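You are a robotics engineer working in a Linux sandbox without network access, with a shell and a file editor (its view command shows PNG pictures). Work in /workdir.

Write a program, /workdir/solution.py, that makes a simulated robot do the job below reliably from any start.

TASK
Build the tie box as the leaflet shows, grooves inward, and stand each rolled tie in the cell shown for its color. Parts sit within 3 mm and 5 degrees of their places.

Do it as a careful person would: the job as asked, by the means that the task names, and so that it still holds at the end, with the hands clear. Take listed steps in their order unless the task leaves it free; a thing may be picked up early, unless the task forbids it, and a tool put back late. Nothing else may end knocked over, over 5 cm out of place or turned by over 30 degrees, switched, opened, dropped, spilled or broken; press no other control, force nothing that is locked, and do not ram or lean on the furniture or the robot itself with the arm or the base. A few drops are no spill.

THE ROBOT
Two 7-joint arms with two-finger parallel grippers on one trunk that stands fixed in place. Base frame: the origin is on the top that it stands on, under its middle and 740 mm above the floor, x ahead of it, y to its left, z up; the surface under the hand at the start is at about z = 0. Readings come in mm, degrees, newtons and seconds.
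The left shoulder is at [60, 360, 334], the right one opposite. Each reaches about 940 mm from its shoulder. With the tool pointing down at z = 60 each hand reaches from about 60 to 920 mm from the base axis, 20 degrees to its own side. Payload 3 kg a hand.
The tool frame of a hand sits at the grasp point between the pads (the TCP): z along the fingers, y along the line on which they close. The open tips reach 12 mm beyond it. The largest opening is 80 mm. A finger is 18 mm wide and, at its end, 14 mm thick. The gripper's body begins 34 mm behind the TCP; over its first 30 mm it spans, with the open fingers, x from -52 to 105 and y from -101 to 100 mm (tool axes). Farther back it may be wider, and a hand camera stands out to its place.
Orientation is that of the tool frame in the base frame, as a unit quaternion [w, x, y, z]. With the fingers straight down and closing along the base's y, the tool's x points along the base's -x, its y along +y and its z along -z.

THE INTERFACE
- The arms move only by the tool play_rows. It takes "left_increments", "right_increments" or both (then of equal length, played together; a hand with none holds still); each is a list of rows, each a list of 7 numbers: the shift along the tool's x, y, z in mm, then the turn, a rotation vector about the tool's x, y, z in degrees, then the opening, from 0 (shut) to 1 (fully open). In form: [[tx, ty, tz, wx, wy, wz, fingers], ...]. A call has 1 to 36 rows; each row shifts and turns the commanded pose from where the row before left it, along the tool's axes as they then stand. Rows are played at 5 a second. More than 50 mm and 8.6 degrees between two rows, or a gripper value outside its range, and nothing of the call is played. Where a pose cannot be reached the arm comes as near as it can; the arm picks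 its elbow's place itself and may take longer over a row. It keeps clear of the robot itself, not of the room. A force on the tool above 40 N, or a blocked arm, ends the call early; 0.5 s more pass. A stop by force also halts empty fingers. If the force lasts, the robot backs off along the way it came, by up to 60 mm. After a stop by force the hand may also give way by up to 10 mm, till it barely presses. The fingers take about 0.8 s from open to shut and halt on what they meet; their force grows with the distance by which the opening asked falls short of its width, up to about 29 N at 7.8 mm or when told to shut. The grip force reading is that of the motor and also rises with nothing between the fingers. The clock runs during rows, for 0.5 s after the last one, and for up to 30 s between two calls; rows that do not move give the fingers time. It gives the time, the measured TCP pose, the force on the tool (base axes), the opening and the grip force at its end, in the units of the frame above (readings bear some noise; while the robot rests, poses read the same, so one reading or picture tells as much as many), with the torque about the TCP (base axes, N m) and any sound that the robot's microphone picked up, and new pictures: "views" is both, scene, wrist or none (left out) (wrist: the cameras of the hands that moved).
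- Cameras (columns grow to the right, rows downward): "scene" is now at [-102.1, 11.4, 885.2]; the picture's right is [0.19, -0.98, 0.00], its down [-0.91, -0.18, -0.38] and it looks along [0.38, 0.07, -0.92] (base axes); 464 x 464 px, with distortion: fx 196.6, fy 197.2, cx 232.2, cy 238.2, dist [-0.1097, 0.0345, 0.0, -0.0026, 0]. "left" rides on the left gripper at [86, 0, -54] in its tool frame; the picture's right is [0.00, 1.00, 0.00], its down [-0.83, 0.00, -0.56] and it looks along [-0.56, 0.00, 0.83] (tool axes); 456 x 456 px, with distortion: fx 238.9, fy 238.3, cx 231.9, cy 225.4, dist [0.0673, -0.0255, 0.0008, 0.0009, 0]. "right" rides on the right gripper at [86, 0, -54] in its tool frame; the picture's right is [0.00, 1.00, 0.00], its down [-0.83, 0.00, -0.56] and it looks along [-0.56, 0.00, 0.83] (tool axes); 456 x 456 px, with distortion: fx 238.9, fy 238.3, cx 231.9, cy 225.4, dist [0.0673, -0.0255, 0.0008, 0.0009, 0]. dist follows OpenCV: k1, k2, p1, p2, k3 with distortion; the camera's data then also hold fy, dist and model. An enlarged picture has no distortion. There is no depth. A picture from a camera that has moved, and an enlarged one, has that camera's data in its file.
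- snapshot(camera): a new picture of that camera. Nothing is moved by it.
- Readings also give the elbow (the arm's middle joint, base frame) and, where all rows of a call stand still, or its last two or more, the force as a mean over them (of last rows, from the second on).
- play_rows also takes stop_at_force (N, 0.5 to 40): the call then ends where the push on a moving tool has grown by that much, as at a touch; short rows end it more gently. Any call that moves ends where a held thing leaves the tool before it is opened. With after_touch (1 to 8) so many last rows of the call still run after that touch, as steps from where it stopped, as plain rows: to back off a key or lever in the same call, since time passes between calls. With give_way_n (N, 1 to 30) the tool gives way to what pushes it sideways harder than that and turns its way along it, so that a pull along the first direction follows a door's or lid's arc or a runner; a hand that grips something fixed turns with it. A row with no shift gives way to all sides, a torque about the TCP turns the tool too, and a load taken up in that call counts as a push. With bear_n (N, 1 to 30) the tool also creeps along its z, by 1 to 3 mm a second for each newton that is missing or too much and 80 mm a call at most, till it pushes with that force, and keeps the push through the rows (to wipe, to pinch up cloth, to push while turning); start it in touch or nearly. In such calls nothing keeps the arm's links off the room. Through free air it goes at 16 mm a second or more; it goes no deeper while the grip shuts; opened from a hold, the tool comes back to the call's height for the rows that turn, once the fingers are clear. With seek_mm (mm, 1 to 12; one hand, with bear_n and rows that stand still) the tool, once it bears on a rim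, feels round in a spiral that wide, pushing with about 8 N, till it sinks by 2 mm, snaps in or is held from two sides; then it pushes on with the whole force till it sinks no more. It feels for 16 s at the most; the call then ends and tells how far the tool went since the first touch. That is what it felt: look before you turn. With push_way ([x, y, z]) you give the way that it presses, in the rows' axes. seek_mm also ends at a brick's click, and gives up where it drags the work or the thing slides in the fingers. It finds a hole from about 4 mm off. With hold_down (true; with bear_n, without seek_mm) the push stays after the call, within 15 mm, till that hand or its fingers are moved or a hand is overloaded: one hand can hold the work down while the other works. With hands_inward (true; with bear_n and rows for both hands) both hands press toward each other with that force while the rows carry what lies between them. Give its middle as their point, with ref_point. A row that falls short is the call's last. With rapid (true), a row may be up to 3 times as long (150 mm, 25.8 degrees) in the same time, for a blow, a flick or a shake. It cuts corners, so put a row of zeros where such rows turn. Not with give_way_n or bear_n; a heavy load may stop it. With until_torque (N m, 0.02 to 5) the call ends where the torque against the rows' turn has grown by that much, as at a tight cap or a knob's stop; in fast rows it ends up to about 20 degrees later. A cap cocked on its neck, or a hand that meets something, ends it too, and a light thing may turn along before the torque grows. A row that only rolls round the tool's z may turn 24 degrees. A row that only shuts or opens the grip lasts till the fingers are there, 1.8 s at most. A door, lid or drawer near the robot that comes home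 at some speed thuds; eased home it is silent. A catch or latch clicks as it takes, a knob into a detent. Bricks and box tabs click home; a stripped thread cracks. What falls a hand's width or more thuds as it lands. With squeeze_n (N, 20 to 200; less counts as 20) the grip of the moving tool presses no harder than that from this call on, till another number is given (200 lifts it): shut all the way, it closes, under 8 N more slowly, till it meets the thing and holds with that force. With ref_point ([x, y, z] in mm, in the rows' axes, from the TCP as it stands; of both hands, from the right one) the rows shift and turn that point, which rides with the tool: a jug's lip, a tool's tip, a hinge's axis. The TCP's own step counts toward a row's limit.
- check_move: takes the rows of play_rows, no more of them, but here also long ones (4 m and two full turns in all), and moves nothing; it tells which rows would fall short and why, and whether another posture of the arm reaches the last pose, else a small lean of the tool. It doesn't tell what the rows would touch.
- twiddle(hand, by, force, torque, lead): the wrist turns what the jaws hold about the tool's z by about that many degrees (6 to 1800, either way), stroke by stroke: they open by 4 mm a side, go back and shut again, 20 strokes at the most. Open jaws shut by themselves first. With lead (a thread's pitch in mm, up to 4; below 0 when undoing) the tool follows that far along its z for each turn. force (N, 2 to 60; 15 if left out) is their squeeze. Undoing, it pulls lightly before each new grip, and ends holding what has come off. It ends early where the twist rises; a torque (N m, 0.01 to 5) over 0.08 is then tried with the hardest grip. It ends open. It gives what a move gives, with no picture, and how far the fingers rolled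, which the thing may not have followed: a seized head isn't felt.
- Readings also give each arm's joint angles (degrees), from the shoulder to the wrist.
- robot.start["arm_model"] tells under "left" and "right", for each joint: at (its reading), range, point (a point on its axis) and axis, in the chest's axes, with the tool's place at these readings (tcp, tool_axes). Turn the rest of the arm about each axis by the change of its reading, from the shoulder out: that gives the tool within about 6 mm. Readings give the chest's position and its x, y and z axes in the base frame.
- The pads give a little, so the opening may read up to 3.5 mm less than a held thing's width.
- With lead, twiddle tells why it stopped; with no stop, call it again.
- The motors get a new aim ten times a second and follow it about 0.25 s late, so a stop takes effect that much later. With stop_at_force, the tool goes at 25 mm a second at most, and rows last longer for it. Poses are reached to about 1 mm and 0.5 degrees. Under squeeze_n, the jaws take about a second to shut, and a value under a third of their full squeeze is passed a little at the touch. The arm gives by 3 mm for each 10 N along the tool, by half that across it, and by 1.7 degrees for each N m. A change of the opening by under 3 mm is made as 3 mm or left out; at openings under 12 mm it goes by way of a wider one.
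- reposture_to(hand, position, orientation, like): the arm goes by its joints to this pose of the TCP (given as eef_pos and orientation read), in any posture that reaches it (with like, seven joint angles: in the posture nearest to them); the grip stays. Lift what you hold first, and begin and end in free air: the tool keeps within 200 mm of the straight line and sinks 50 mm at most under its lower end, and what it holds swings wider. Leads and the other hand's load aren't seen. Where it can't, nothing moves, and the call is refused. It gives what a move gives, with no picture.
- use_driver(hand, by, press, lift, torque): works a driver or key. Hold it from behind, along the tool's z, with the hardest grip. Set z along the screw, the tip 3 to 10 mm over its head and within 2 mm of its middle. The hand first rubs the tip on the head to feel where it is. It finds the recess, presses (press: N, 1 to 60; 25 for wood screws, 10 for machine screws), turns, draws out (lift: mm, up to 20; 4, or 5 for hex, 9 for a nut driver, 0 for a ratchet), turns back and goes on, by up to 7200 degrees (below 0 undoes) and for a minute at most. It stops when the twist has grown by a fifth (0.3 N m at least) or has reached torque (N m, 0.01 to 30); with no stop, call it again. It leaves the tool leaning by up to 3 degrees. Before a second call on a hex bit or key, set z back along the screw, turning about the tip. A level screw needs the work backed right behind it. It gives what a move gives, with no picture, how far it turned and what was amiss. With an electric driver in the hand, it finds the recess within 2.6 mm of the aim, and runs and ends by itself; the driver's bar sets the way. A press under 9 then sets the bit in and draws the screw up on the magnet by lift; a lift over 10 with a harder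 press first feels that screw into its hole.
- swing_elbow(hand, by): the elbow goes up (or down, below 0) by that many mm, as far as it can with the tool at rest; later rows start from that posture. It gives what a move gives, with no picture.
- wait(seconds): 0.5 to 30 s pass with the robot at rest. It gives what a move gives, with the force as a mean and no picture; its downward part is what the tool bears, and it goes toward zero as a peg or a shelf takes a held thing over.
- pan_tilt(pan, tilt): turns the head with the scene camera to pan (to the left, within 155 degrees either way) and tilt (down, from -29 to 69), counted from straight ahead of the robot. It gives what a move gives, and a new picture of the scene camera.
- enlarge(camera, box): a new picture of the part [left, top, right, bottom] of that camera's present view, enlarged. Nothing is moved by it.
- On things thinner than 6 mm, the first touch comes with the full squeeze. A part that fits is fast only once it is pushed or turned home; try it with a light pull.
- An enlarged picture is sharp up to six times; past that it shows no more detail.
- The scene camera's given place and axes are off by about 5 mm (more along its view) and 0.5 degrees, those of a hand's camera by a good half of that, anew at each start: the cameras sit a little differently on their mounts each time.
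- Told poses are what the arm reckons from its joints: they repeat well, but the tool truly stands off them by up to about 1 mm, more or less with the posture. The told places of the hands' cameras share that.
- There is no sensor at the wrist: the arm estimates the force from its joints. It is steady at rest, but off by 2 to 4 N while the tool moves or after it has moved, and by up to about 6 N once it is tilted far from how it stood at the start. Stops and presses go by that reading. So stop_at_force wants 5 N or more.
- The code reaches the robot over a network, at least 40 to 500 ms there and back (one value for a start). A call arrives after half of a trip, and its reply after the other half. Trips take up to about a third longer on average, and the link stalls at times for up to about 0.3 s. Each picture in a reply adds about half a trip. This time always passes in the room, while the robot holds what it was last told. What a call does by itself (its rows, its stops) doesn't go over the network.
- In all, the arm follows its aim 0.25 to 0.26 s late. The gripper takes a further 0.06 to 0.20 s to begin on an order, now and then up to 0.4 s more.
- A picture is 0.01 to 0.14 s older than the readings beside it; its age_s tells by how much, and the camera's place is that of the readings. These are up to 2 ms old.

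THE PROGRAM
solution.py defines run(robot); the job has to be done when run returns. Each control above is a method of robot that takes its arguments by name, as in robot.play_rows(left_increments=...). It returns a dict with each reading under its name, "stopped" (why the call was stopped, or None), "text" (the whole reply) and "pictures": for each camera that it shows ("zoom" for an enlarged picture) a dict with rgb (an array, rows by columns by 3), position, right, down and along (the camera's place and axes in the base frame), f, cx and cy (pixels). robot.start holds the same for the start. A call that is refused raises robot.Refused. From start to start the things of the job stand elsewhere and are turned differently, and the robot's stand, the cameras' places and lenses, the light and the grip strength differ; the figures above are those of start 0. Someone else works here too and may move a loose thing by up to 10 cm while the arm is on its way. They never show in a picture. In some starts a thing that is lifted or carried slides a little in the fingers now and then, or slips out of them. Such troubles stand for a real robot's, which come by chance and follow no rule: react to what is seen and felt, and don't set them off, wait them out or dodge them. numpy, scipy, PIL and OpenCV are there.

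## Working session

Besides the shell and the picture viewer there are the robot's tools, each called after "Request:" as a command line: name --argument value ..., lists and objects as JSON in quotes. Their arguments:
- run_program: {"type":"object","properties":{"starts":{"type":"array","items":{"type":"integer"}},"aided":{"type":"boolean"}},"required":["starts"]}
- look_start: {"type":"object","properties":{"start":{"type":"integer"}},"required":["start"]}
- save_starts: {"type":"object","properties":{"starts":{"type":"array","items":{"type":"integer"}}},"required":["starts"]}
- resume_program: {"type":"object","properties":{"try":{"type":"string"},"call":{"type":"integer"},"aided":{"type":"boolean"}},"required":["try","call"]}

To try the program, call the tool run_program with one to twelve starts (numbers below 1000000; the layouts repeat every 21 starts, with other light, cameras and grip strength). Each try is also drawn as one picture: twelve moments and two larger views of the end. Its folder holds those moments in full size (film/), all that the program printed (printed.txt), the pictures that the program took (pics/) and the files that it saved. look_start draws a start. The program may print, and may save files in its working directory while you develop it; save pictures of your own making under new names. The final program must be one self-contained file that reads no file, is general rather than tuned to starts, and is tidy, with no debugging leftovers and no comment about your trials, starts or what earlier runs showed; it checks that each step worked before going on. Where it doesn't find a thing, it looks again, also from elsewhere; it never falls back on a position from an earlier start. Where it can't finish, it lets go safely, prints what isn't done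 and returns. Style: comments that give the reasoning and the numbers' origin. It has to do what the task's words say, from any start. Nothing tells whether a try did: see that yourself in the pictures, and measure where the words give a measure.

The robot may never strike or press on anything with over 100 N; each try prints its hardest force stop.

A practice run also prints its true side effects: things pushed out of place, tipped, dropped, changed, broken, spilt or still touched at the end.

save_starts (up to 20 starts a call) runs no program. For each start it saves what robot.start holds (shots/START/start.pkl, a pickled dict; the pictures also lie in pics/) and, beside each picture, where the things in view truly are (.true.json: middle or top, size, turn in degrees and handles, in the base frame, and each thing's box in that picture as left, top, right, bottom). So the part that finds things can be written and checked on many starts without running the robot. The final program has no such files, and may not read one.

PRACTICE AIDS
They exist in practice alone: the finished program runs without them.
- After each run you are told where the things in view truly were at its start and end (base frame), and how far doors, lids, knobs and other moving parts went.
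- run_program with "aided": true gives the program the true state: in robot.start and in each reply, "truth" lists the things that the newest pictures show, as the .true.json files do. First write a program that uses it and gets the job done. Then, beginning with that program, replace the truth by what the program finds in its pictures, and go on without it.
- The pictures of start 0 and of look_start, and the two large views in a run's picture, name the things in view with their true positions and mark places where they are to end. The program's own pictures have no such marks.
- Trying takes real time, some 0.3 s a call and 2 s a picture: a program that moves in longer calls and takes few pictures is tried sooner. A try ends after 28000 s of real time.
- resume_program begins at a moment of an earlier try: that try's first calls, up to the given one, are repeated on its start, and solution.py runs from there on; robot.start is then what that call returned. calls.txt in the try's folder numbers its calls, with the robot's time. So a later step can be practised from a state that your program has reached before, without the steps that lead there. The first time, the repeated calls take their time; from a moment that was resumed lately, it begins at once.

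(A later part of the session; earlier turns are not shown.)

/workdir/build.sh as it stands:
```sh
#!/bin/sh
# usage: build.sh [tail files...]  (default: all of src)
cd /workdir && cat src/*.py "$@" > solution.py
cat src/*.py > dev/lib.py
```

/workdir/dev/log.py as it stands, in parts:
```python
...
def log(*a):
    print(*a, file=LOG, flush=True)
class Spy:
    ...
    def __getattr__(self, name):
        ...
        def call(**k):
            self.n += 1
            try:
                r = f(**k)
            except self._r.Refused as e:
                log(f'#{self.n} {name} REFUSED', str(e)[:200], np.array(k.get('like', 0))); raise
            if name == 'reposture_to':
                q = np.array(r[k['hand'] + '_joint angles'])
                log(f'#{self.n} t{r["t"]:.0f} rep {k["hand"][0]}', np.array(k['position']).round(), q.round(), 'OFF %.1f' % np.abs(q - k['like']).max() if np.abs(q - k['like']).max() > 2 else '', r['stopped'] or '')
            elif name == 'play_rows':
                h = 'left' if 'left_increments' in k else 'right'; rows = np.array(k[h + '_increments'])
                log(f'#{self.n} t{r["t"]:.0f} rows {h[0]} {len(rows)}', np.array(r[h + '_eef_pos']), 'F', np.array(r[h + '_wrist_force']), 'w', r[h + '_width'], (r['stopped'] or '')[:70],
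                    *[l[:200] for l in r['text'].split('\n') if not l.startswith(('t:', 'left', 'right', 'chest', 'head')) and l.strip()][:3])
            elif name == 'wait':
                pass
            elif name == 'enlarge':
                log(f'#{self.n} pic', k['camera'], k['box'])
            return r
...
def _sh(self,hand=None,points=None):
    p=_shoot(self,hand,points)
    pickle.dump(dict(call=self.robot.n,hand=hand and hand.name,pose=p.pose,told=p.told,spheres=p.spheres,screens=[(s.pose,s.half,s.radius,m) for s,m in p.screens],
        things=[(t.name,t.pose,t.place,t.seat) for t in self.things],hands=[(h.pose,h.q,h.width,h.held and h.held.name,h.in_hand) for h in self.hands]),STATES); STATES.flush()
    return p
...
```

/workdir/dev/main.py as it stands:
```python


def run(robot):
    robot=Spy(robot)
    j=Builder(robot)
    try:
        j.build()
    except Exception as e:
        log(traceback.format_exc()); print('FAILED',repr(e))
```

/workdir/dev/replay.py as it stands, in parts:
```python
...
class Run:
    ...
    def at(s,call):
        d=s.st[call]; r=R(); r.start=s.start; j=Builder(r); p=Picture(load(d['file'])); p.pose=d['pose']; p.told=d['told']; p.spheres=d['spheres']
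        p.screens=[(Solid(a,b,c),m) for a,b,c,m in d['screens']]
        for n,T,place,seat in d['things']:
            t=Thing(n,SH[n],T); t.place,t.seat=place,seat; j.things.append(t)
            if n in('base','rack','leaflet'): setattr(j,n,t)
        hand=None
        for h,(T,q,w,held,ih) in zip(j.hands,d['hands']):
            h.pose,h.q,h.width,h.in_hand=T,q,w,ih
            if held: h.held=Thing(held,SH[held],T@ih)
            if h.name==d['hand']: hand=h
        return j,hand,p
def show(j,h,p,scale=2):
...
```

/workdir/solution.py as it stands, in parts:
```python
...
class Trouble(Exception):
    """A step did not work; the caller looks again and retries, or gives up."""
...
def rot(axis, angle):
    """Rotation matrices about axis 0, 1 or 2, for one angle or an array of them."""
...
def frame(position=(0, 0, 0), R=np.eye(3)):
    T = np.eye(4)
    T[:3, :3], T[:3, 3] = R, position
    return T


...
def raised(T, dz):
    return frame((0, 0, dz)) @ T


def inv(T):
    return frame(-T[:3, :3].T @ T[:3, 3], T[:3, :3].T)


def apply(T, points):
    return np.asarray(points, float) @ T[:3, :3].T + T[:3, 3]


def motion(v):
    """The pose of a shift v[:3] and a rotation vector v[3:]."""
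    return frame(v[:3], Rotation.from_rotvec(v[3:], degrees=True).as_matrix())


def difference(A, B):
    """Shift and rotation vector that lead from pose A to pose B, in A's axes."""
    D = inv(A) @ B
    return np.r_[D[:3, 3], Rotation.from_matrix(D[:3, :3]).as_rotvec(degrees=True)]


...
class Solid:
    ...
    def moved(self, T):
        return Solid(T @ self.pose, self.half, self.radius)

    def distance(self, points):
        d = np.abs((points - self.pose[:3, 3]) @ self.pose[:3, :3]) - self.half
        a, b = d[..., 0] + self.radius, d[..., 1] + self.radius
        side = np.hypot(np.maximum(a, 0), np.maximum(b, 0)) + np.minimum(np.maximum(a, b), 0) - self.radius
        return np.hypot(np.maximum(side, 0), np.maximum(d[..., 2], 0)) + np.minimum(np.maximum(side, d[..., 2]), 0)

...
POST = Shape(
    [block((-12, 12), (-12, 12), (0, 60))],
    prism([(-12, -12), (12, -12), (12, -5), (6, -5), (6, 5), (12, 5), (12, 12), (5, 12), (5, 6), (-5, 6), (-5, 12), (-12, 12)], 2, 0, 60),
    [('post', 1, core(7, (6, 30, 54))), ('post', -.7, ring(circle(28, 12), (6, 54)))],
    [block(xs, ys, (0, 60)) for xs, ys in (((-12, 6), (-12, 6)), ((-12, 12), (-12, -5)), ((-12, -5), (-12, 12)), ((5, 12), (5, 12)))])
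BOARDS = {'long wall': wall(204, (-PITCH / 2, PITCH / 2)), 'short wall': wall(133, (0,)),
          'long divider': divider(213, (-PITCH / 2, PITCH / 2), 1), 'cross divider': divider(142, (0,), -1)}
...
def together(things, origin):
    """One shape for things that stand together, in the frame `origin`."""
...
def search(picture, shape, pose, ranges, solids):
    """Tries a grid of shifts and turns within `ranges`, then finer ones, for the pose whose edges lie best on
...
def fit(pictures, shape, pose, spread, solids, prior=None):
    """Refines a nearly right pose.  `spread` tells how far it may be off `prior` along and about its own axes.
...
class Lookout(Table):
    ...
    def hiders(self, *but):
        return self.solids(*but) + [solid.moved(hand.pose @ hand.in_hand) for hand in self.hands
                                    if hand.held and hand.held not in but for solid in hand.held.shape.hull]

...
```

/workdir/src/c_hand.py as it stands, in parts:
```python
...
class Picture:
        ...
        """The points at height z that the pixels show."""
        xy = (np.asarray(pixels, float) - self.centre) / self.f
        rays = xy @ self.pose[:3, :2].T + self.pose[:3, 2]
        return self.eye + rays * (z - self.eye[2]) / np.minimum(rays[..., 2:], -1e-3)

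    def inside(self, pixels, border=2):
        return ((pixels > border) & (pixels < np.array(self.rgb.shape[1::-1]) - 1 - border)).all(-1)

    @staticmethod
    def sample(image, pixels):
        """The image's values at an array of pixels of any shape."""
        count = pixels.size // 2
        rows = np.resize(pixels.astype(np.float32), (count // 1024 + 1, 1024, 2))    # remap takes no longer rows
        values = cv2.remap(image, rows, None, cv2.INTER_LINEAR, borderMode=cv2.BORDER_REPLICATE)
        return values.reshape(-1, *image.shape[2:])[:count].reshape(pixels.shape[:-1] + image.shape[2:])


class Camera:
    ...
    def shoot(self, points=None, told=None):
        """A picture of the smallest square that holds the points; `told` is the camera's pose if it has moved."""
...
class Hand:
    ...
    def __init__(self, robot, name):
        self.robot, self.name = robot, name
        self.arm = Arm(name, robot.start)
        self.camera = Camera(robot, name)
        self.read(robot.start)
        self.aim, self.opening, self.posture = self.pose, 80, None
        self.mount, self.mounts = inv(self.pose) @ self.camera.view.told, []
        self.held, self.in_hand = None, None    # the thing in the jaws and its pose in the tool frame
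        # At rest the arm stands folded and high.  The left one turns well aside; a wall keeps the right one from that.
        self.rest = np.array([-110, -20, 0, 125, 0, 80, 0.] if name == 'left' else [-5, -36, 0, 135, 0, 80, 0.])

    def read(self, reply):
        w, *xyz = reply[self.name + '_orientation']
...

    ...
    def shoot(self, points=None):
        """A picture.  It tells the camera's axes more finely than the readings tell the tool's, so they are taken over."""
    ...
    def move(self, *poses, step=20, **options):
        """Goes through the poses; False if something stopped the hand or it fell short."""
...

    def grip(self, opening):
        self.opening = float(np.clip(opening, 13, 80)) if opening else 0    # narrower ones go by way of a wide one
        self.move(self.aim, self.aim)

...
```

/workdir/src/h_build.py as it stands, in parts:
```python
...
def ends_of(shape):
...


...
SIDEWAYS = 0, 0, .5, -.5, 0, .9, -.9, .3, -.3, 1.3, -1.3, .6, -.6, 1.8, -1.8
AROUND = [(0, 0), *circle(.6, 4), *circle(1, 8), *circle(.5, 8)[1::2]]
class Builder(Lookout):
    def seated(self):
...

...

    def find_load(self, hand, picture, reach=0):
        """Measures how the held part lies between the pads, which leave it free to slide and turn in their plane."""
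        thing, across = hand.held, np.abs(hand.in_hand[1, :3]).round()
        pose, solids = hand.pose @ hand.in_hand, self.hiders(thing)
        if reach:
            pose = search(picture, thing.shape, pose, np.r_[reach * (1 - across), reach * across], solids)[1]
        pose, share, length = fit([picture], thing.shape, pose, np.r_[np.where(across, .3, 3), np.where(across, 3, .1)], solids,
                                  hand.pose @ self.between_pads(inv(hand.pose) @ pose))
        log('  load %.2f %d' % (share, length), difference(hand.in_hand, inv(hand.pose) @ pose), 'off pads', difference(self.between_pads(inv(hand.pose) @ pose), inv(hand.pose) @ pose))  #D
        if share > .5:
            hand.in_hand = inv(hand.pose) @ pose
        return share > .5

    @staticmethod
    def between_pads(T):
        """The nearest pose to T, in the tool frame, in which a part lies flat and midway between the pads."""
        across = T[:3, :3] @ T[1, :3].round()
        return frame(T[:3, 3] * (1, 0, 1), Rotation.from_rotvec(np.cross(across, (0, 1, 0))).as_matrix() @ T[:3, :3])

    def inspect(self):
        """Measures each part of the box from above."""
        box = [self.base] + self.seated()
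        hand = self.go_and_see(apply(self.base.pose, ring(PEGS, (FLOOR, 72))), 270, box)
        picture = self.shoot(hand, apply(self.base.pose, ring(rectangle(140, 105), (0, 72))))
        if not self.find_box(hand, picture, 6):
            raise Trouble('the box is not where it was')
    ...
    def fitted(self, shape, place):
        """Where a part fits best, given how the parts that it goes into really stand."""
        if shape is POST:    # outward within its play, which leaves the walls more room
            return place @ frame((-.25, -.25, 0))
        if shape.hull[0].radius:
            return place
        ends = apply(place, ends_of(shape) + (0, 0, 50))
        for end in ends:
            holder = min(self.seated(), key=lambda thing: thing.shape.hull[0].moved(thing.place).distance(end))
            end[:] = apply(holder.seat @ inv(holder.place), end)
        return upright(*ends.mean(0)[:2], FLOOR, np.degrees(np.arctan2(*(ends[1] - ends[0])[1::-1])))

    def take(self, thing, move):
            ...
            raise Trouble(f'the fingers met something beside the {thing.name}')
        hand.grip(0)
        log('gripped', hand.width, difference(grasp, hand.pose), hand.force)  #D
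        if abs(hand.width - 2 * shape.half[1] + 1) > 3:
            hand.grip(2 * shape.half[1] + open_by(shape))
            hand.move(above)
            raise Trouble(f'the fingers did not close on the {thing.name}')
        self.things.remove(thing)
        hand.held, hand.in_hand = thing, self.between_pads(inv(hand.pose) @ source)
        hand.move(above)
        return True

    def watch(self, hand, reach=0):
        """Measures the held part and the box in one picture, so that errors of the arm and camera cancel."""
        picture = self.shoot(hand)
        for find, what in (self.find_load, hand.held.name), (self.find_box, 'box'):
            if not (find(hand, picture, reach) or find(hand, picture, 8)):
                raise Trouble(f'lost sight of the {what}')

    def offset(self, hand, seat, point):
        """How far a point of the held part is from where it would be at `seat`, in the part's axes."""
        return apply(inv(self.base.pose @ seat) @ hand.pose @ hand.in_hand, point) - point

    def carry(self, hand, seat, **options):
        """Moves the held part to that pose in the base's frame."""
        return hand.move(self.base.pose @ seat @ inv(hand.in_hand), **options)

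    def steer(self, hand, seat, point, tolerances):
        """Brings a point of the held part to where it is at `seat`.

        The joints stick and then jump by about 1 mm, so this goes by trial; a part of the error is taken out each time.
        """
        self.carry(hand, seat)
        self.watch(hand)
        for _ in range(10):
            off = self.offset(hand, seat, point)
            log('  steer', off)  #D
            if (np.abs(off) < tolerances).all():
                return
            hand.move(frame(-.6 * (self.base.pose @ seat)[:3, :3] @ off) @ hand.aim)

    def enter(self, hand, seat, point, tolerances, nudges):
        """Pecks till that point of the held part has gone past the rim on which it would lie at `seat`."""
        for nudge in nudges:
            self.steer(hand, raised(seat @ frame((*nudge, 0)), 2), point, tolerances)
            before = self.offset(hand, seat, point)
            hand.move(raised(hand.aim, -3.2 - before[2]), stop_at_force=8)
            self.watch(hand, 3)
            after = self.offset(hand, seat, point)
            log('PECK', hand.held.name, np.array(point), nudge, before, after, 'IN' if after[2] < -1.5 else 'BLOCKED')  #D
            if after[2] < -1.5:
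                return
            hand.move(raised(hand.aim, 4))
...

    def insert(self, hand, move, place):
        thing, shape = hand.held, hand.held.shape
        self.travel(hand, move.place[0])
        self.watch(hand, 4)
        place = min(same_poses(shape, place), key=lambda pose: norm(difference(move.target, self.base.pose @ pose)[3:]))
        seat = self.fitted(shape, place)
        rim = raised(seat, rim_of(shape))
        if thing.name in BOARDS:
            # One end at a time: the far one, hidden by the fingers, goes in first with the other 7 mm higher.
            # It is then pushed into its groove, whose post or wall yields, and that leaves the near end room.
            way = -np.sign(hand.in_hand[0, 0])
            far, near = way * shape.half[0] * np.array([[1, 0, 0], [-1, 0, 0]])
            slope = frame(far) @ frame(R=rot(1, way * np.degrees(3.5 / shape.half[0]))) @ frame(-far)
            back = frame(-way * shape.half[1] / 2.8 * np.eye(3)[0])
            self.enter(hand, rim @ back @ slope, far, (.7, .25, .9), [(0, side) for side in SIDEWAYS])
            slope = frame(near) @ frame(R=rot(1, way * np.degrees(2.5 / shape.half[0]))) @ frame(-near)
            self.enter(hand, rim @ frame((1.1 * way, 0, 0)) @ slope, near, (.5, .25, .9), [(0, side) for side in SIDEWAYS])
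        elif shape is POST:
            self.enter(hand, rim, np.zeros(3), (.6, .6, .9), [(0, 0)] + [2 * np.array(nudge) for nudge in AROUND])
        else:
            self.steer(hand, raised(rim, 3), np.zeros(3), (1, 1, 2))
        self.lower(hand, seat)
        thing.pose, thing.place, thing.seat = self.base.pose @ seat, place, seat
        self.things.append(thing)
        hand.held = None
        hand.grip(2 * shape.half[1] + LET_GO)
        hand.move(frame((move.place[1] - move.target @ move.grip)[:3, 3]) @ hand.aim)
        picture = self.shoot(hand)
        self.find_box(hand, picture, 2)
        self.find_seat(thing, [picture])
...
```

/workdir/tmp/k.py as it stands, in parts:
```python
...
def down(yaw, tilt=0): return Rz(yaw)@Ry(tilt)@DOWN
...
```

View /workdir/tmp/m.png

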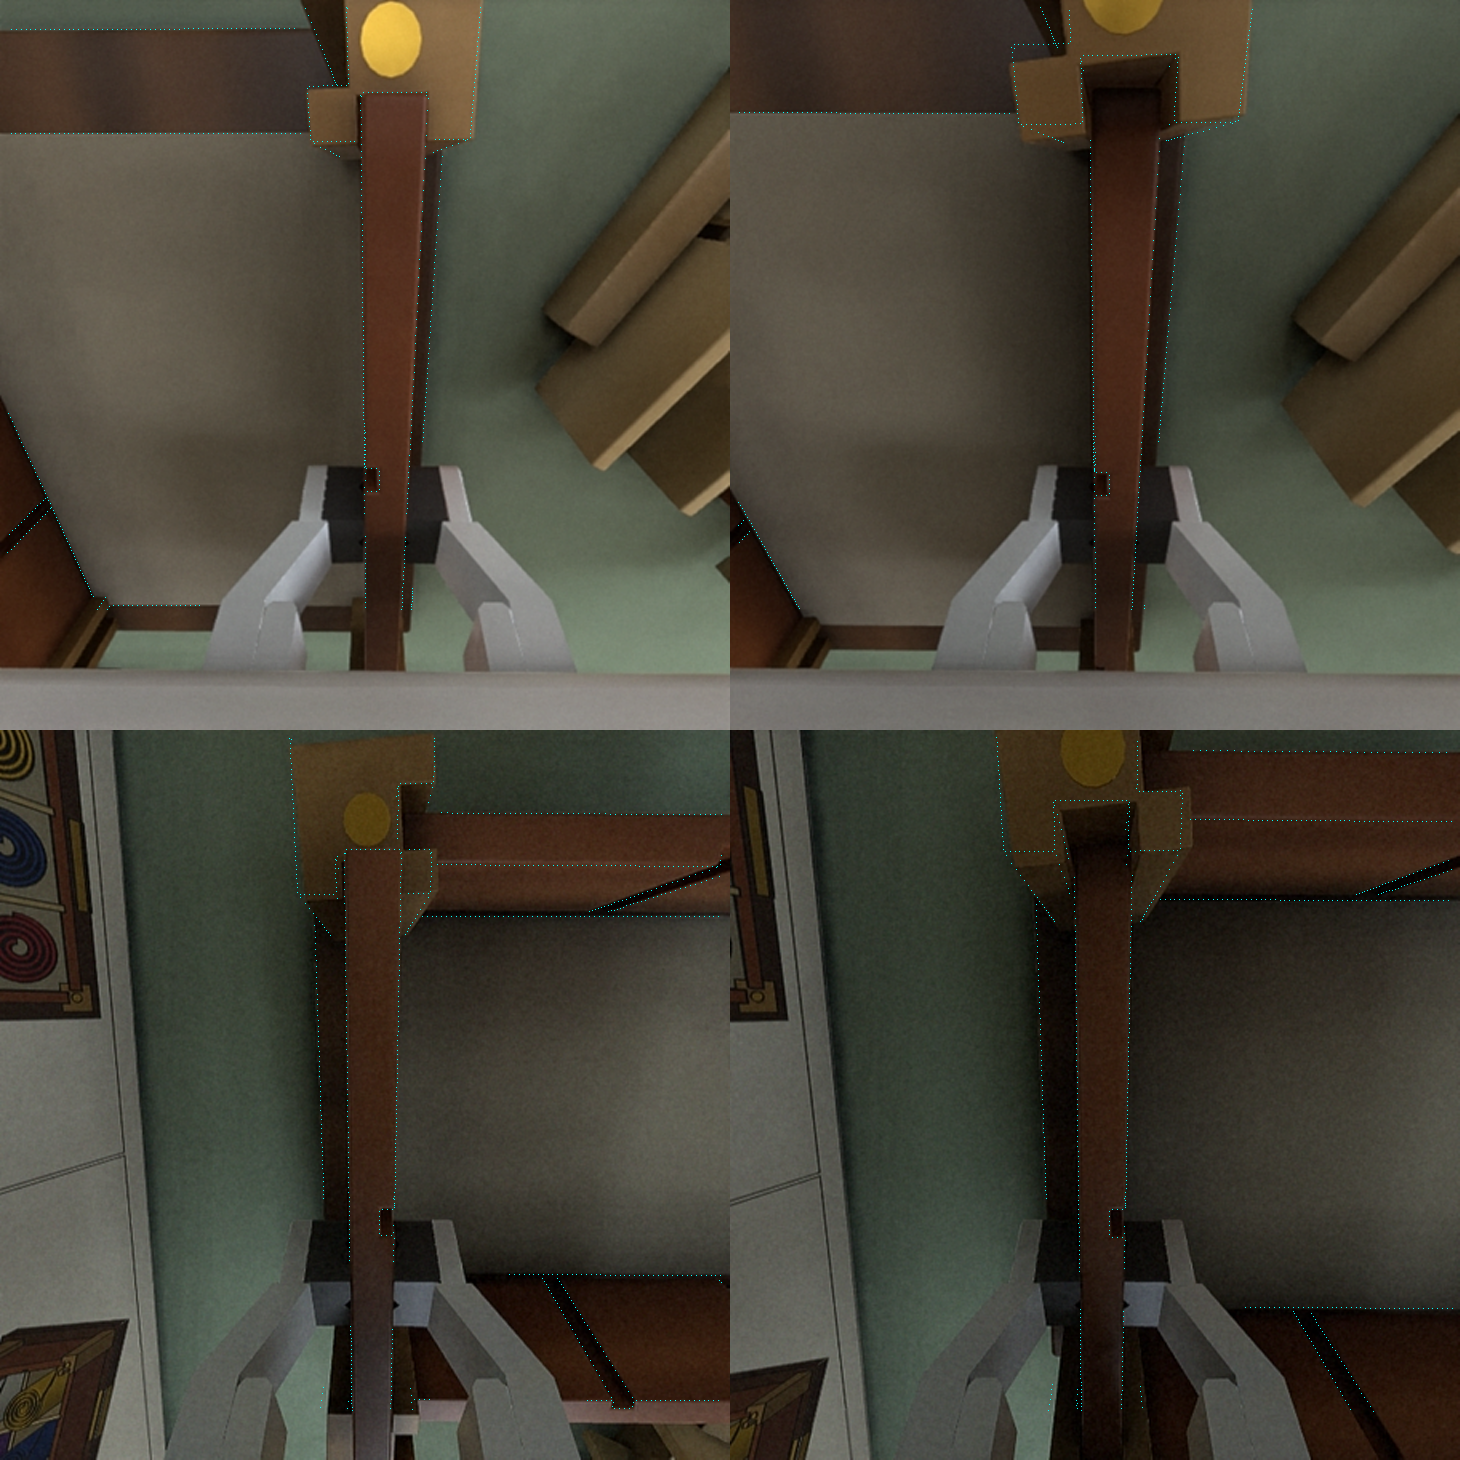

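```bash
cd /workdir && python - <<'EOF'
p='src/h_build.py'; s=open(p).read()
def swap(a,b,new):
    global s
    i=s.index(a); k=s.index(b,i); s=s[:i]+new+s[k:]
swap("    def find_load(","    @staticmethod",'''    def find_load(self, hand, picture, reach=0):
        """Measures how the held part lies between the pads; tells whether that worked.

        It turns there under a light touch but hardly slides, and seen from above the two look much alike.
        So a slide, of up to `reach` mm, is believed only where it explains the picture clearly better.
        """
        thing = hand.held
        thing.pose, solids = hand.pose @ hand.gripped, self.hiders(thing)
        shape, start = together([thing], hand.pose), hand.pose @ hand.in_hand @ inv(hand.gripped)
        pose, share, length = fit([picture], shape, start, (.15, .3, .15, .1, 3, .1), solids, hand.pose)
        slid = False
        if reach:
            for guess in start, *(search(picture, shape, start, (r, 0, r, 0, r, 0), solids)[1] for r in (reach / 2, reach)):
                prior = hand.pose @ motion(difference(hand.pose, guess) * (1, 0, 1, 0, 1, 0))
                other = fit([picture], shape, guess, (3, .3, 3, .1, 3, .1), solids, prior)
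                if other[2] > (1 if slid else 1.1) * length:
                    (pose, share, length), slid = other, True
        log('  load %.2f %d' % (share, length), difference(hand.pose, pose), 'SLID' * slid)  #D
        if share > .5:
            hand.in_hand = inv(hand.pose) @ pose @ hand.gripped
            if slid:
                hand.gripped = self.between_pads(hand.in_hand)
        return share > .5

''')
s=s.replace("""        hand.held, hand.in_hand = thing, self.between_pads(inv(hand.pose) @ source)
""","""        hand.held = thing
        hand.in_hand = hand.gripped = self.between_pads(inv(hand.pose) @ source)
""")
swap("    def watch(","    def insert(",'''    def watch(self, hand, reach=0):
        """Measures the held part and the box in one picture, so that errors of the arm and camera cancel."""
        picture = self.shoot(hand)
        for find, what in (self.find_load, hand.held.name), (self.find_box, 'box'):
            if not (find(hand, picture, reach) or find(hand, picture, 12)):
                raise Trouble(f'lost sight of the {what}')

    def offset(self, hand, seat, point):
        """How far a point of the held part is from where it would be at `seat`, in the part's axes."""
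        return apply(inv(self.base.pose @ seat) @ hand.pose @ hand.in_hand, point) - point

    def carry(self, hand, *seats, **options):
        """Moves the held part through these poses in the base's frame."""
        return hand.move(*[self.base.pose @ seat @ inv(hand.in_hand) for seat in seats], **options)

    def hover(self, hand, path, point, tolerances):
        """Brings a point of the held part just above the rim; path(h) is the part's pose with that point h above it.

        The joints stick and slip, which scatters each approach by about 0.3 mm.  So it is repeated till one is good,
        always from above, since the joints then do not jump as they go on downward.
        """
        for _ in range(12):
            self.carry(hand, *map(path, (9, 6, 4, 2.5)))
            if (np.abs(self.offset(hand, path(2.5), point)) < tolerances).all():
                self.watch(hand)
                if (np.abs(self.offset(hand, path(2.5), point)) < tolerances).all():
                    return
            log('  hover', self.offset(hand, path(2.5), point))  #D
            hand.trim(.5)

    def enter(self, hand, path, point, tolerances, nudges):
        """Pecks till a point of the held part has gone past the rim; path(h) is its pose with that point h above it."""
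        for nudge in nudges:
            def nudged(height):
                return path(height) @ frame((*nudge, 0))

            self.hover(hand, nudged, point, tolerances)
            before = self.offset(hand, path(0), point)
            self.carry(hand, nudged(-4.5), stop_at_force=8)
            self.watch(hand)
            after = self.offset(hand, path(0), point)
            log('PECK', hand.held.name, np.array(point), nudge, before, after, 'IN' if after[2] < -2.3 else 'BLOCKED', hand.force)  #D
            if after[2] < -2.3:
                return
            self.carry(hand, nudged(6))
            self.watch(hand, 4)
        raise Trouble(f'the {hand.held.name} does not go in')

    def enter_board(self, hand, rim):
        """Sets a board into its grooves one end at a time, since each has only 0.5 mm of play to either side.

        The far end, which the camera cannot see, goes in first and short of its groove's bottom.  It is then pushed
        against that bottom, whose post or wall yields a little, and that leaves the near end room to swing down.
        """
        half = hand.held.shape.half
        way = -np.sign(hand.in_hand[0, 0])
        far = way * np.array([half[0], 0, 0])

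        def sloping(along, far_height, near_height):
            slope = way * np.degrees(np.arcsin((near_height - far_height) / 2 / half[0]))
            return rim @ frame(far + (way * along, 0, far_height), rot(1, slope)) @ frame(-far)

        nudges = [(0, side) for side in SIDEWAYS]
        self.enter(hand, lambda height: sloping(-half[1] / 2.8, height, height + 11), far, (.7, .25, 1), nudges)
        self.enter(hand, lambda height: sloping(.8, -5.5, height), -far, (.5, .25, 1), nudges)

    def lower(self, hand, seat):
        """Pushes the held part home.  Where it catches, it is lifted a little and set aside by a part of its play."""
        below_pads = apply(inv(hand.in_hand), (0, 0, 0)) * (1, 0, 0)
        for nudge in AROUND:
            height = self.offset(hand, seat, below_pads)[2]
            self.carry(hand, *[raised(seat @ frame((*nudge, 0)), z) for z in (height + 2 * any(nudge), -2)], stop_at_force=8)
            height = self.offset(hand, seat, below_pads)[2]
            log('LOWER', nudge, '%.1f' % height, hand.force, bool(hand.stopped))  #D
            self.watch(hand)
            log('  ends', self.offset(hand, seat, ends_of(hand.held.shape)).ravel())  #D
            if self.offset(hand, seat, below_pads)[2] < 1.8:
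                return
        raise Trouble(f'the {hand.held.name} does not go home')

''')
swap("        if thing.name in BOARDS:\n            # One end","        self.lower(hand, seat)",'''        if thing.name in BOARDS:
            self.enter_board(hand, rim)
        elif shape is POST:    # the peg's tip is tapered
            self.enter(hand, lambda height: raised(rim, height), np.zeros(3), (.6, .6, 1), 2 * np.array(AROUND))
        else:
            self.hover(hand, lambda height: raised(rim, height + 2), np.zeros(3), (1.5, 1.5, 2))
''')
s=s.replace("self.watch(hand, 4)\n        place = min","self.watch(hand, 6)\n        place = min")
s=s.replace("""        for end in ends:
            holder = min(self.seated(), key=lambda thing: thing.shape.hull[0].moved(thing.place).distance(end))
""","""        for end in ends:
            holder = min(self.seated(), key=lambda thing: thing.shape.hull[0].moved(thing.place).distance(end))
""")
open(p,'w').write(s)
p='src/c_hand.py'; s=open(p).read()
s=s.replace("""        self.held, self.in_hand = None, None    # the thing in the jaws and its pose in the tool frame
""","""        self.held = None                    # the thing in the jaws
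        self.in_hand = self.gripped = None  # its pose in the tool frame: now, and before it turned between the pads
""")
s=s.replace("""    def grip(self, opening):""","""    def trim(self, share):
        \"\"\"Lets later moves make up for a share of the distance by which the hand has missed its aim.\"\"\"
        self.aim = self.aim @ motion(share * difference(self.aim, self.pose))

    def grip(self, opening):""")
open(p,'w').write(s)
p='dev/log.py'; s=open(p).read()
s=s.replace("h.held and h.held.name,h.in_hand) for h in self.hands])","h.held and h.held.name,h.in_hand) for h in self.hands],gripped=[h.gripped for h in self.hands])")
s=s.replace("""(r['stopped'] or '')[:70],
                    *[l[:200] for l in r['text'].split('\\n') if not l.startswith(('t:', 'left', 'right', 'chest', 'head')) and l.strip()][:3])""","""
                    *[l[:160] for l in r['text'].split('\\n') if not l.startswith(('t:', 'left', 'right', 'chest', 'head')) and l.strip()][:3])""")
open(p,'w').write(s)
p='dev/replay.py'; s=open(p).read()
s=s.replace("        return j,hand,p","        for h,g in zip(j.hands,d.get('gripped',[])): h.gripped=g\n        return j,hand,p")
open(p,'w').write(s)
EOF
./build.sh dev/log.py dev/main.py; python -c "import ast;ast.parse(open('/workdir/solution.py').read())"
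```

```text
(no output)
```

Request:
run_program --starts '[9,2,17,4]'

```text
start 9: the program ran to its end; ended at 1119 s after 736 calls; force stops 0; side effects: none; picture: runs/017_start9/film.png
truly, at the start (base frame, mm): tie box base middle [302.0, 27.0, 16.0], turned 5.0 degrees; corner post middle [435.0, -203.0, 30.0], turned 166.0 degrees; corner post middle [348.0, -307.0, 30.0], turned 1.0 degrees; corner post middle [234.0, -122.0, 30.0], turned -108.0 degrees; long wall middle [301.0, 388.0, 33.0], turned -25.0 degrees; long wall middle [286.0, 355.0, 33.0], turned -25.0 degrees; long divider middle [271.0, 322.0, 31.0], turned -25.0 degrees; short wall middle [256.0, 290.0, 33.0], turned -25.0 degrees; short wall middle [241.0, 257.0, 33.0], turned -25.0 degrees; cross divider middle [226.0, 224.0, 31.0], turned -25.0 degrees; cross divider middle [211.0, 191.0, 31.0], turned -25.0 degrees; red silk tie middle [497.0, -274.0, 38.0], turned 8.0 degrees; blue silk tie middle [346.0, -156.0, 38.0], turned 148.0 degrees; yellow silk tie middle [280.0, -338.0, 38.0], turned 2.0 degrees; green silk tie middle [479.0, -379.0, 38.0], turned 98.0 degrees; purple silk tie middle [51.0, -164.0, 38.0], turned -15.0 degrees
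truly, at the end (base frame, mm): tie box base middle [300.0, 27.0, 16.0], turned 5.0 degrees; corner post middle [185.0, 90.0, 48.0], turned -85.0 degrees; corner post middle [415.0, -36.0, 48.0], turned 95.0 degrees; corner post middle [401.0, 110.0, 48.0], turned -175.0 degrees; corner post middle [198.0, -56.0, 48.0], turned 5.0 degrees; long wall middle [306.0, -46.0, 43.0], turned 5.0 degrees; long wall middle [293.0, 100.0, 43.0], turned -175.0 degrees; long divider middle [299.0, 26.0, 41.0], turned -175.0 degrees; short wall middle [408.0, 36.0, 43.0], turned 95.0 degrees; short wall middle [191.0, 17.0, 43.0], turned -85.0 degrees; cross divider middle [334.0, 30.0, 41.0], turned -85.0 degrees; cross divider middle [264.0, 23.0, 41.0], turned -85.0 degrees; red silk tie middle [227.0, -16.0, 56.0], turned 84.0 degrees; blue silk tie middle [301.0, -6.0, 56.0], turned 18.0 degrees; yellow silk tie middle [374.0, -2.0, 56.0], turned -83.0 degrees; green silk tie middle [225.0, 55.0, 56.0], turned 105.0 degrees

start 2: the program ran to its end; ended at 582 s after 491 calls; force stops 0; side effects: tb post0 is still touched; picture: runs/017_start2/film.png
truly, at the start (base frame, mm): tie box base middle [281.0, 215.0, 16.0], turned -97.0 degrees; corner post middle [419.0, 96.0, 30.0], turned 21.0 degrees; corner post middle [44.0, 165.0, 30.0], turned 89.0 degrees; corner post middle [301.0, -216.0, 30.0], turned 149.0 degrees; corner post middle [405.0, -29.0, 30.0], turned -80.0 degrees; long wall middle [360.0, 601.0, 33.0], turned -34.0 degrees; long wall middle [340.0, 571.0, 33.0], turned -34.0 degrees; long divider middle [320.0, 541.0, 31.0], turned -34.0 degrees; short wall middle [299.0, 511.0, 33.0], turned -34.0 degrees; short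 wall middle [279.0, 481.0, 33.0], turned -34.0 degrees; cross divider middle [259.0, 452.0, 31.0], turned -34.0 degrees; cross divider middle [239.0, 422.0, 31.0], turned -34.0 degrees; red silk tie middle [234.0, -325.0, 38.0], turned 16.0 degrees; blue silk tie middle [104.0, -47.0, 38.0], turned -120.0 degrees; yellow silk tie middle [268.0, -111.0, 38.0], turned -99.0 degrees; green silk tie middle [161.0, -160.0, 38.0], turned -88.0 degrees
truly, at the end (base frame, mm): tie box base middle [280.0, 215.0, 16.0], turned -97.0 degrees; corner post middle [217.0, 309.0, 102.0], turned -97.0 degrees; corner post middle [365.0, 313.0, 48.0], turned 174.0 degrees; corner post middle [194.0, 116.0, 48.0], turned -7.0 degrees; long wall middle [360.0, 601.0, 33.0], turned -34.0 degrees; long wall middle [340.0, 571.0, 33.0], turned -34.0 degrees; long divider middle [320.0, 541.0, 31.0], turned -34.0 degrees; short wall middle [299.0, 511.0, 33.0], turned -34.0 degrees; short wall middle [279.0, 481.0, 33.0], turned -34.0 degrees; cross divider middle [259.0, 452.0, 31.0], turned -34.0 degrees; cross divider middle [239.0, 422.0, 31.0], turned -34.0 degrees; blue silk tie middle [104.0, -47.0, 38.0], turned -120.0 degrees; yellow silk tie middle [268.0, -111.0, 38.0], turned -99.0 degrees; green silk tie middle [161.0, -160.0, 38.0], turned -88.0 degrees; purple silk tie middle [258.0, -14.0, 38.0], turned -175.0 degrees; panel holder middle [299.0, 511.0, 11.0], turned -124.0 degrees
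FAILED Trouble('the corner post does not go in')

start 17: the program ran to its end; ended at 308 s after 188 calls; force stops 0; side effects: none; picture: runs/017_start17/film.png
truly, at the start (base frame, mm): tie box base middle [319.0, 154.0, 16.0], turned -90.0 degrees; corner post middle [187.0, -70.0, 30.0], turned 50.0 degrees; corner post middle [143.0, 26.0, 30.0], turned -178.0 degrees; corner post middle [257.0, -163.0, 30.0], turned -168.0 degrees; corner post middle [549.0, -185.0, 30.0], turned 34.0 degrees; long wall middle [362.0, 542.0, 33.0], turned -21.0 degrees; long wall middle [349.0, 508.0, 33.0], turned -21.0 degrees; long divider middle [336.0, 475.0, 31.0], turned -21.0 degrees; short wall middle [324.0, 441.0, 33.0], turned -21.0 degrees; short wall middle [311.0, 408.0, 33.0], turned -21.0 degrees; cross divider middle [298.0, 374.0, 31.0], turned -21.0 degrees; cross divider middle [285.0, 340.0, 31.0], turned -21.0 degrees; red silk tie middle [161.0, -252.0, 38.0], turned 94.0 degrees; blue silk tie middle [164.0, 92.0, 38.0], turned 31.0 degrees; yellow silk tie middle [412.0, -399.0, 38.0], turned 114.0 degrees; green silk tie middle [187.0, -378.0, 38.0], turned -2.0 degrees
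truly, at the end (base frame, mm): tie box base middle [319.0, 154.0, 16.0], turned -90.0 degrees; corner post middle [391.0, 46.0, 48.0], turned 90.0 degrees; corner post middle [143.0, 26.0, 30.0], turned -178.0 degrees; corner post middle [245.0, 47.0, 48.0], turned 0.0 degrees; long wall middle [362.0, 542.0, 33.0], turned -21.0 degrees; long wall middle [349.0, 508.0, 33.0], turned -21.0 degrees; long divider middle [336.0, 475.0, 31.0], turned -21.0 degrees; short wall middle [324.0, 441.0, 33.0], turned -21.0 degrees; short wall middle [311.0, 408.0, 33.0], turned -21.0 degrees; cross divider middle [298.0, 374.0, 31.0], turned -21.0 degrees; cross divider middle [285.0, 340.0, 31.0], turned -21.0 degrees; red silk tie middle [161.0, -252.0, 38.0], turned 94.0 degrees; blue silk tie middle [164.0, 92.0, 38.0], turned 31.0 degrees; yellow silk tie middle [412.0, -399.0, 38.0], turned 114.0 degrees; green silk tie middle [187.0, -378.0, 38.0], turned -2.0 degrees; purple silk tie middle [529.0, -104.0, 38.0], turned -47.0 degrees
FAILED Trouble('cannot reach a corner post or its place')

start 4: the program ran to its end; ended at 197 s after 129 calls; force stops 0; side effects: none; picture: runs/017_start4/film.png
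truly, at the start (base frame, mm): tie box base middle [318.0, 212.0, 16.0], turned -88.0 degrees; corner post middle [407.0, -114.0, 30.0], turned -167.0 degrees; corner post middle [272.0, -42.0, 30.0], turned -171.0 degrees; corner post middle [213.0, -21.0, 30.0], turned -129.0 degrees; corner post middle [101.0, 155.0, 30.0], turned 9.0 degrees; long wall middle [263.0, 585.0, 33.0], turned 33.0 degrees; long wall middle [282.0, 555.0, 33.0], turned 33.0 degrees; long divider middle [302.0, 525.0, 31.0], turned 33.0 degrees; short wall middle [322.0, 495.0, 33.0], turned 33.0 degrees; short wall middle [342.0, 464.0, 33.0], turned 33.0 degrees; cross divider middle [361.0, 434.0, 31.0], turned 33.0 degrees; cross divider middle [381.0, 404.0, 31.0], turned 33.0 degrees; red silk tie middle [346.0, -48.0, 38.0], turned 69.0 degrees; blue silk tie middle [308.0, -141.0, 38.0], turned 153.0 degrees; yellow silk tie middle [539.0, 13.0, 38.0], turned -39.0 degrees; green silk tie middle [200.0, -255.0, 38.0], turned 132.0 degrees
truly, at the end (base frame, mm): tie box base middle [318.0, 212.0, 16.0], turned -88.0 degrees; corner post middle [248.0, 101.0, 48.0], turned 1.0 degrees; corner post middle [272.0, -42.0, 30.0], turned -171.0 degrees; corner post middle [394.0, 105.0, 48.0], turned 93.0 degrees; corner post middle [101.0, 155.0, 30.0], turned 9.0 degrees; long wall middle [263.0, 585.0, 33.0], turned 33.0 degrees; long wall middle [282.0, 555.0, 33.0], turned 33.0 degrees; long divider middle [302.0, 525.0, 31.0], turned 33.0 degrees; short wall middle [322.0, 495.0, 33.0], turned 33.0 degrees; short wall middle [342.0, 464.0, 33.0], turned 33.0 degrees; cross divider middle [361.0, 434.0, 31.0], turned 33.0 degrees; cross divider middle [381.0, 404.0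, 31.0], turned 33.0 degrees; red silk tie middle [346.0, -48.0, 38.0], turned 69.0 degrees; blue silk tie middle [308.0, -141.0, 38.0], turned 153.0 degrees; yellow silk tie middle [539.0, 13.0, 38.0], turned -39.0 degrees; green silk tie middle [200.0, -255.0, 38.0], turned 132.0 degrees
FAILED Trouble('the fingers met something beside the corner post')
```

```bash
cd /workdir; grep -E "=====|PECK|LOWER|SLID|ends" runs/017_start9/log.txt | cut -c1-170
```

```text
===== corner post left 1 lean 0 [ 0.  0. 51.] [108.5 -73. ]
PECK corner post [0. 0. 0.] [0. 0.] [0.06 0.28 3.16] [-0.08 -0.62 -4.49] IN [ 0.6 -0.3  2.7]
LOWER (0, 0) 0.5 [-1.   2.6  7. ] False
  ends [-0.27 -0.9   0.71 -0.27 -0.84  0.69]
===== corner post left 0 lean 0 [ 0.  0. 51.] [-108.5  -73. ]
PECK corner post [0. 0. 0.] [0. 0.] [-0.46  0.15  2.82] [-0.37  0.28 -4.71] IN [ 0.  -0.7 -1.3]
LOWER (0, 0) 0.8 [ 0.  -0.9  1.7] True
  ends [-0.52 -0.02  0.83 -0.52 -0.15  0.63]
===== corner post left 6 lean 0 [ 0.  0. 51.] [108.5  73. ]
PECK corner post [0. 0. 0.] [0. 0.] [-0.03 -0.12  2.41] [ 0.03 -0.04 -4.58] IN [ 0.   0.1 -0.1]
LOWER (0, 0) 0.4 [ 0.8 -0.5  0.8] True
  ends [-1.77  0.05  0.42 -1.78  0.16 -0.35]
===== corner post right 130 lean 50 [ 0.   0.  55.6] [-108.5   73. ]
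PECK corner post [0. 0. 0.] [0. 0.] [-0.14 -0.29  1.61] [ 0.14  0.07 -5.12] IN [ 0.3 -1.6  2.3]
LOWER (0, 0) 0.1 [ 0.4 -2.1  2.9] True
  ends [-0.02  0.21  0.01 -0.02  0.21 -0.04]
===== long wall right 75 lean 0 [30.  0. 41.] [ 0. 73.]
PECK long wall [-102.   -0.   -0.] (0, 0) [-0.03  0.33  3.02] [ 1.24 -0.75 -4.4 ] IN [ 0.9 -1.4 -0.7]
PECK long wall [102.   0.   0.] (0, 0) [-0.71  0.21  1.6 ] [ 0.91 -0.66 -5.08] IN [ 1.5 -1.4  0.7]
LOWER (0, 0) -0.0 [ 0.8 -2.1  6.7] False
  ends [ 0.13 -0.19 -1.38  0.11 -0.59  1.16]
===== long wall left 65 lean 30 [-2.  0. 44.] [  0. -73.]
PECK long wall [102.   0.   0.] (0, 0) [-0.4  -0.22  2.17] [-0.33 -0.11 -4.92] IN [ 1.5 -0.8  1.1]
PECK long wall [-102.   -0.   -0.] (0, 0) [0.15 0.23 2.57] [ 0.06  0.51 -4.05] IN [ 1.1 -0.3 -1.1]
LOWER (0, 0) -0.3 [ 1.  -0.3  0.9] True
  ends [-0.67 -0.19 -0.55 -0.67  0.06 -1.18]
===== short wall right 27 lean 0 [19.5  0.  41. ] [108.5   0. ]
PECK short wall [66.5  0.   0. ] (0, 0) [0.48 2.16 2.73] [ 0.42  0.9  -4.58] IN [ 0.3 -2.2  0.9]
PECK short wall [-66.5  -0.   -0. ] (0, 0) [0.38 0.41 1.74] [-0.18  2.01 -0.21] BLOCKED [-0.4 -1.2  5.9]
PECK short wall [-66.5  -0.   -0. ] (0, 0) [-0.33 -0.25  2.6 ] [-0.09  0.68 -5.12] IN [ 0.8 -0.4 -0.1]
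LOWER (0, 0) -0.4 [0.3 0.4 2.8] True
  ends [-0.24  0.32  1.21 -0.25  1.17  0.03]
===== short wall right 38 lean 0 [-19.5   0.   41. ] [-108.5    0. ]
PECK short wall [-66.5  -0.   -0. ] (0, 0) [ 0.6  -1.82  2.26] [-0.17 -0.76 -4.13] IN [ 2.1 -1.4 -0.3]
PECK short wall [66.5  0.   0. ] (0, 0) [-0.88  0.99  1.46] [ 0.   -0.81 -3.75] IN [ 1.2  0.7 -0.4]
LOWER (0, 0) 0.8 [1.4 1.3 2. ] True
  ends [-0.11 -0.15  0.49 -0.13 -0.21  2.52]
===== long divider right 18 lean 0 [-20.5   0.   37. ] [0. 0.]
PECK long divider [106.5   0.    0. ] (0, 0) [-0.58  0.09  1.59] [-0.17  0.01 -4.28] IN [ 0.4 -1.3  1. ]
PECK long divider [-106.5   -0.    -0. ] (0, 0) [-0.25  0.19  2.29] [-0.47 -0.79 -4.65] IN [ 2.2 -0.6  0.8]
LOWER (0, 0) 0.2 [ 5.  -0.6  1.2] False
  ends [ 0.67 -0.26  0.91  0.67 -0.76  0.31]
===== cross divider right 36 lean 0 [-15.   0.  37.] [-35.5   0. ]
PECK cross divider [-71.  -0.  -0.] (0, 0) [0.25 0.26 2.66] [-0.31 -1.31 -4.32] IN [1.  0.  1.7]
PECK cross divider [71.  0.  0.] (0, 0) [0.09 1.34 2.5 ] [-0.46 -1.14 -4.82] IN [-0.5 -0.3  1.2]
LOWER (0, 0) -0.4 [ 0.4 -1.   2.5] True
  ends [-0.47 -0.82 -0.5  -0.48 -0.75  0.49]
===== cross divider right 23 lean 0 [15.  0. 37.] [35.5  0. ]
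PECK cross divider [71.  0.  0.] (0, 0) [-0.27 -0.33  2.51] [ 0.51  1.6  -4.02] IN [-0.1  0.1  1. ]
PECK cross divider [-71.  -0.  -0.] (0, 0) [-0.62 -1.32  2.23] [ 0.24  0.83 -3.4 ] IN [4.9 0.8 1.9]
LOWER (0, 0) -0.1 [ 4.4 -1.1  5.7] False
  ends [ 0.58  0.23  0.64  0.58  0.89 -0.44]
===== green tie right 17 lean 0 [ 0.  0. 66.] [-71.   35.5]
  load 0.66 340 [-0.5  -0.46  1.24  0.    0.75 -0.  ] SLID
LOWER (0, 0) -0.4 [ 0.7 -0.9  2. ] True
  ends [ 1.22  0.9  -0.69  1.22  1.01 -0.61]
===== purple tie left 28 lean 10 [ 0.    0.   67.04] [ 0.  35.5]
  load 0.79 316 [-2.12  0.25  0.61 -0.03  0.93 -0.  ] SLID
LOWER (0, 0) -1.1 [-0.1  0.7  1.1] True
  ends [-0.76 -0.19 -1.15 -0.76 -0.3  -1.47]
===== white tie right 15 lean 0 [ 0.  0. 66.] [71.  35.5]
  load 0.81 352 [-3.8  -1.02  3.95  0.03  2.37 -0.  ] SLID
LOWER (0, 0) -1.7 [-1.5  0.1  0.9] False
  ends [ 1.25  0.13 -1.2   1.25  0.2  -1.29]
===== red tie right 16 lean 0 [ 0.  0. 66.] [-71.  -35.5]
  load 0.78 332 [-5.22 -0.07  2.   -0.01  1.5   0.  ] SLID
LOWER (0, 0) -0.6 [-0.2 -2.5  2.4] False
  ends [ 0.61 -0.41 -0.43  0.61 -0.44 -0.61]
===== blue tie right 17 lean 10 [ 0.    0.   67.04] [  0.  -35.5]
  load 0.44 204 [-7.05 -0.39  1.23  0.02 -4.8   0.  ] SLID
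  load 0.62 272 [-14.39  -0.62   1.56   0.01   1.87   0.  ] SLID
LOWER (0, 0) 15.8 [ 0.8 -2.2 -0.9] True
  ends [ 0.04 -0.2  15.68  0.04 -0.31 15.73]
LOWER [0.6 0. ] 15.2 [ 0.4 -1.6 -1. ] True
  ends [ 0.98 -0.82 15.68  0.98 -0.93 15.81]
LOWER [0.  0.6] 15.5 [ 0.  -1.9 -0.8] True
  ends [-0.1   0.13 15.55 -0.1   0.42 15.62]
LOWER [-0.6  0. ] 15.1 [ 1.9 -1.4  1. ] True
  ends [-0.52 -0.79 15.35 -0.52 -0.97 15.03]
LOWER [-0.  -0.6] 15.5 [ 2.4 -1.1  2. ] True
  ends [-0.13 -2.27 15.76 -0.13 -2.46 15.75]
LOWER [1. 0.] 15.4 [ 1.2 -1.8  2.2] True
  ends [ 1.25 -0.18 15.46  1.25  0.08 15.71]
LOWER [0.71 0.71] 15.4 [ 1.4 -2.9  4.8] True
  ends [ 1.71 -0.36 15.55  1.71 -0.54 15.84]
LOWER [0. 1.] 14.9 [ 1.6 -1.3  1.1] True
  ends [-0.47  0.42 15.03 -0.47  0.24 15.05]
LOWER [-0.71  0.71] 15.0 [ 1.1 -0.8  0.7] True
  ends [-1.09 -0.36 15.33 -1.09 -0.16 15.01]
LOWER [-1.  0.] 14.6 [ 1.3 -2.1  1.4] True
  ends [-0.47 -0.67 14.97 -0.47 -0.49 15.09]
LOWER [-0.71 -0.71] 15.4 [ 0.8 -2.6  0.7] True
  ends [-0.66 -1.98 15.89 -0.66 -2.3  15.78]
LOWER [-0. -1.] 15.0 [ 0.1 -1.4 -0.4] True
  ends [-0.67 -1.3  15.47 -0.67 -1.17 15.21]
LOWER [ 0.71 -0.71] 15.0 [-1.3 -0.5  1.2] True
  ends [ 1.57 -1.82 15.17  1.57 -1.68 15.54]
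LOWER [0.35 0.35] -1.8 [-0.9 -0.6  1. ] False
  ends [ 0.99 -0.59 -2.09  0.99 -0.76 -1.92]
===== yellow tie left 33 lean 30 [ 0.  0. 69.] [ 71.  -35.5]
LOWER (0, 0) -0.1 [0.5 1.  1.7] True
  ends [ 2.9  -0.1  -1.29  2.83 -0.2   1.3 ]
```

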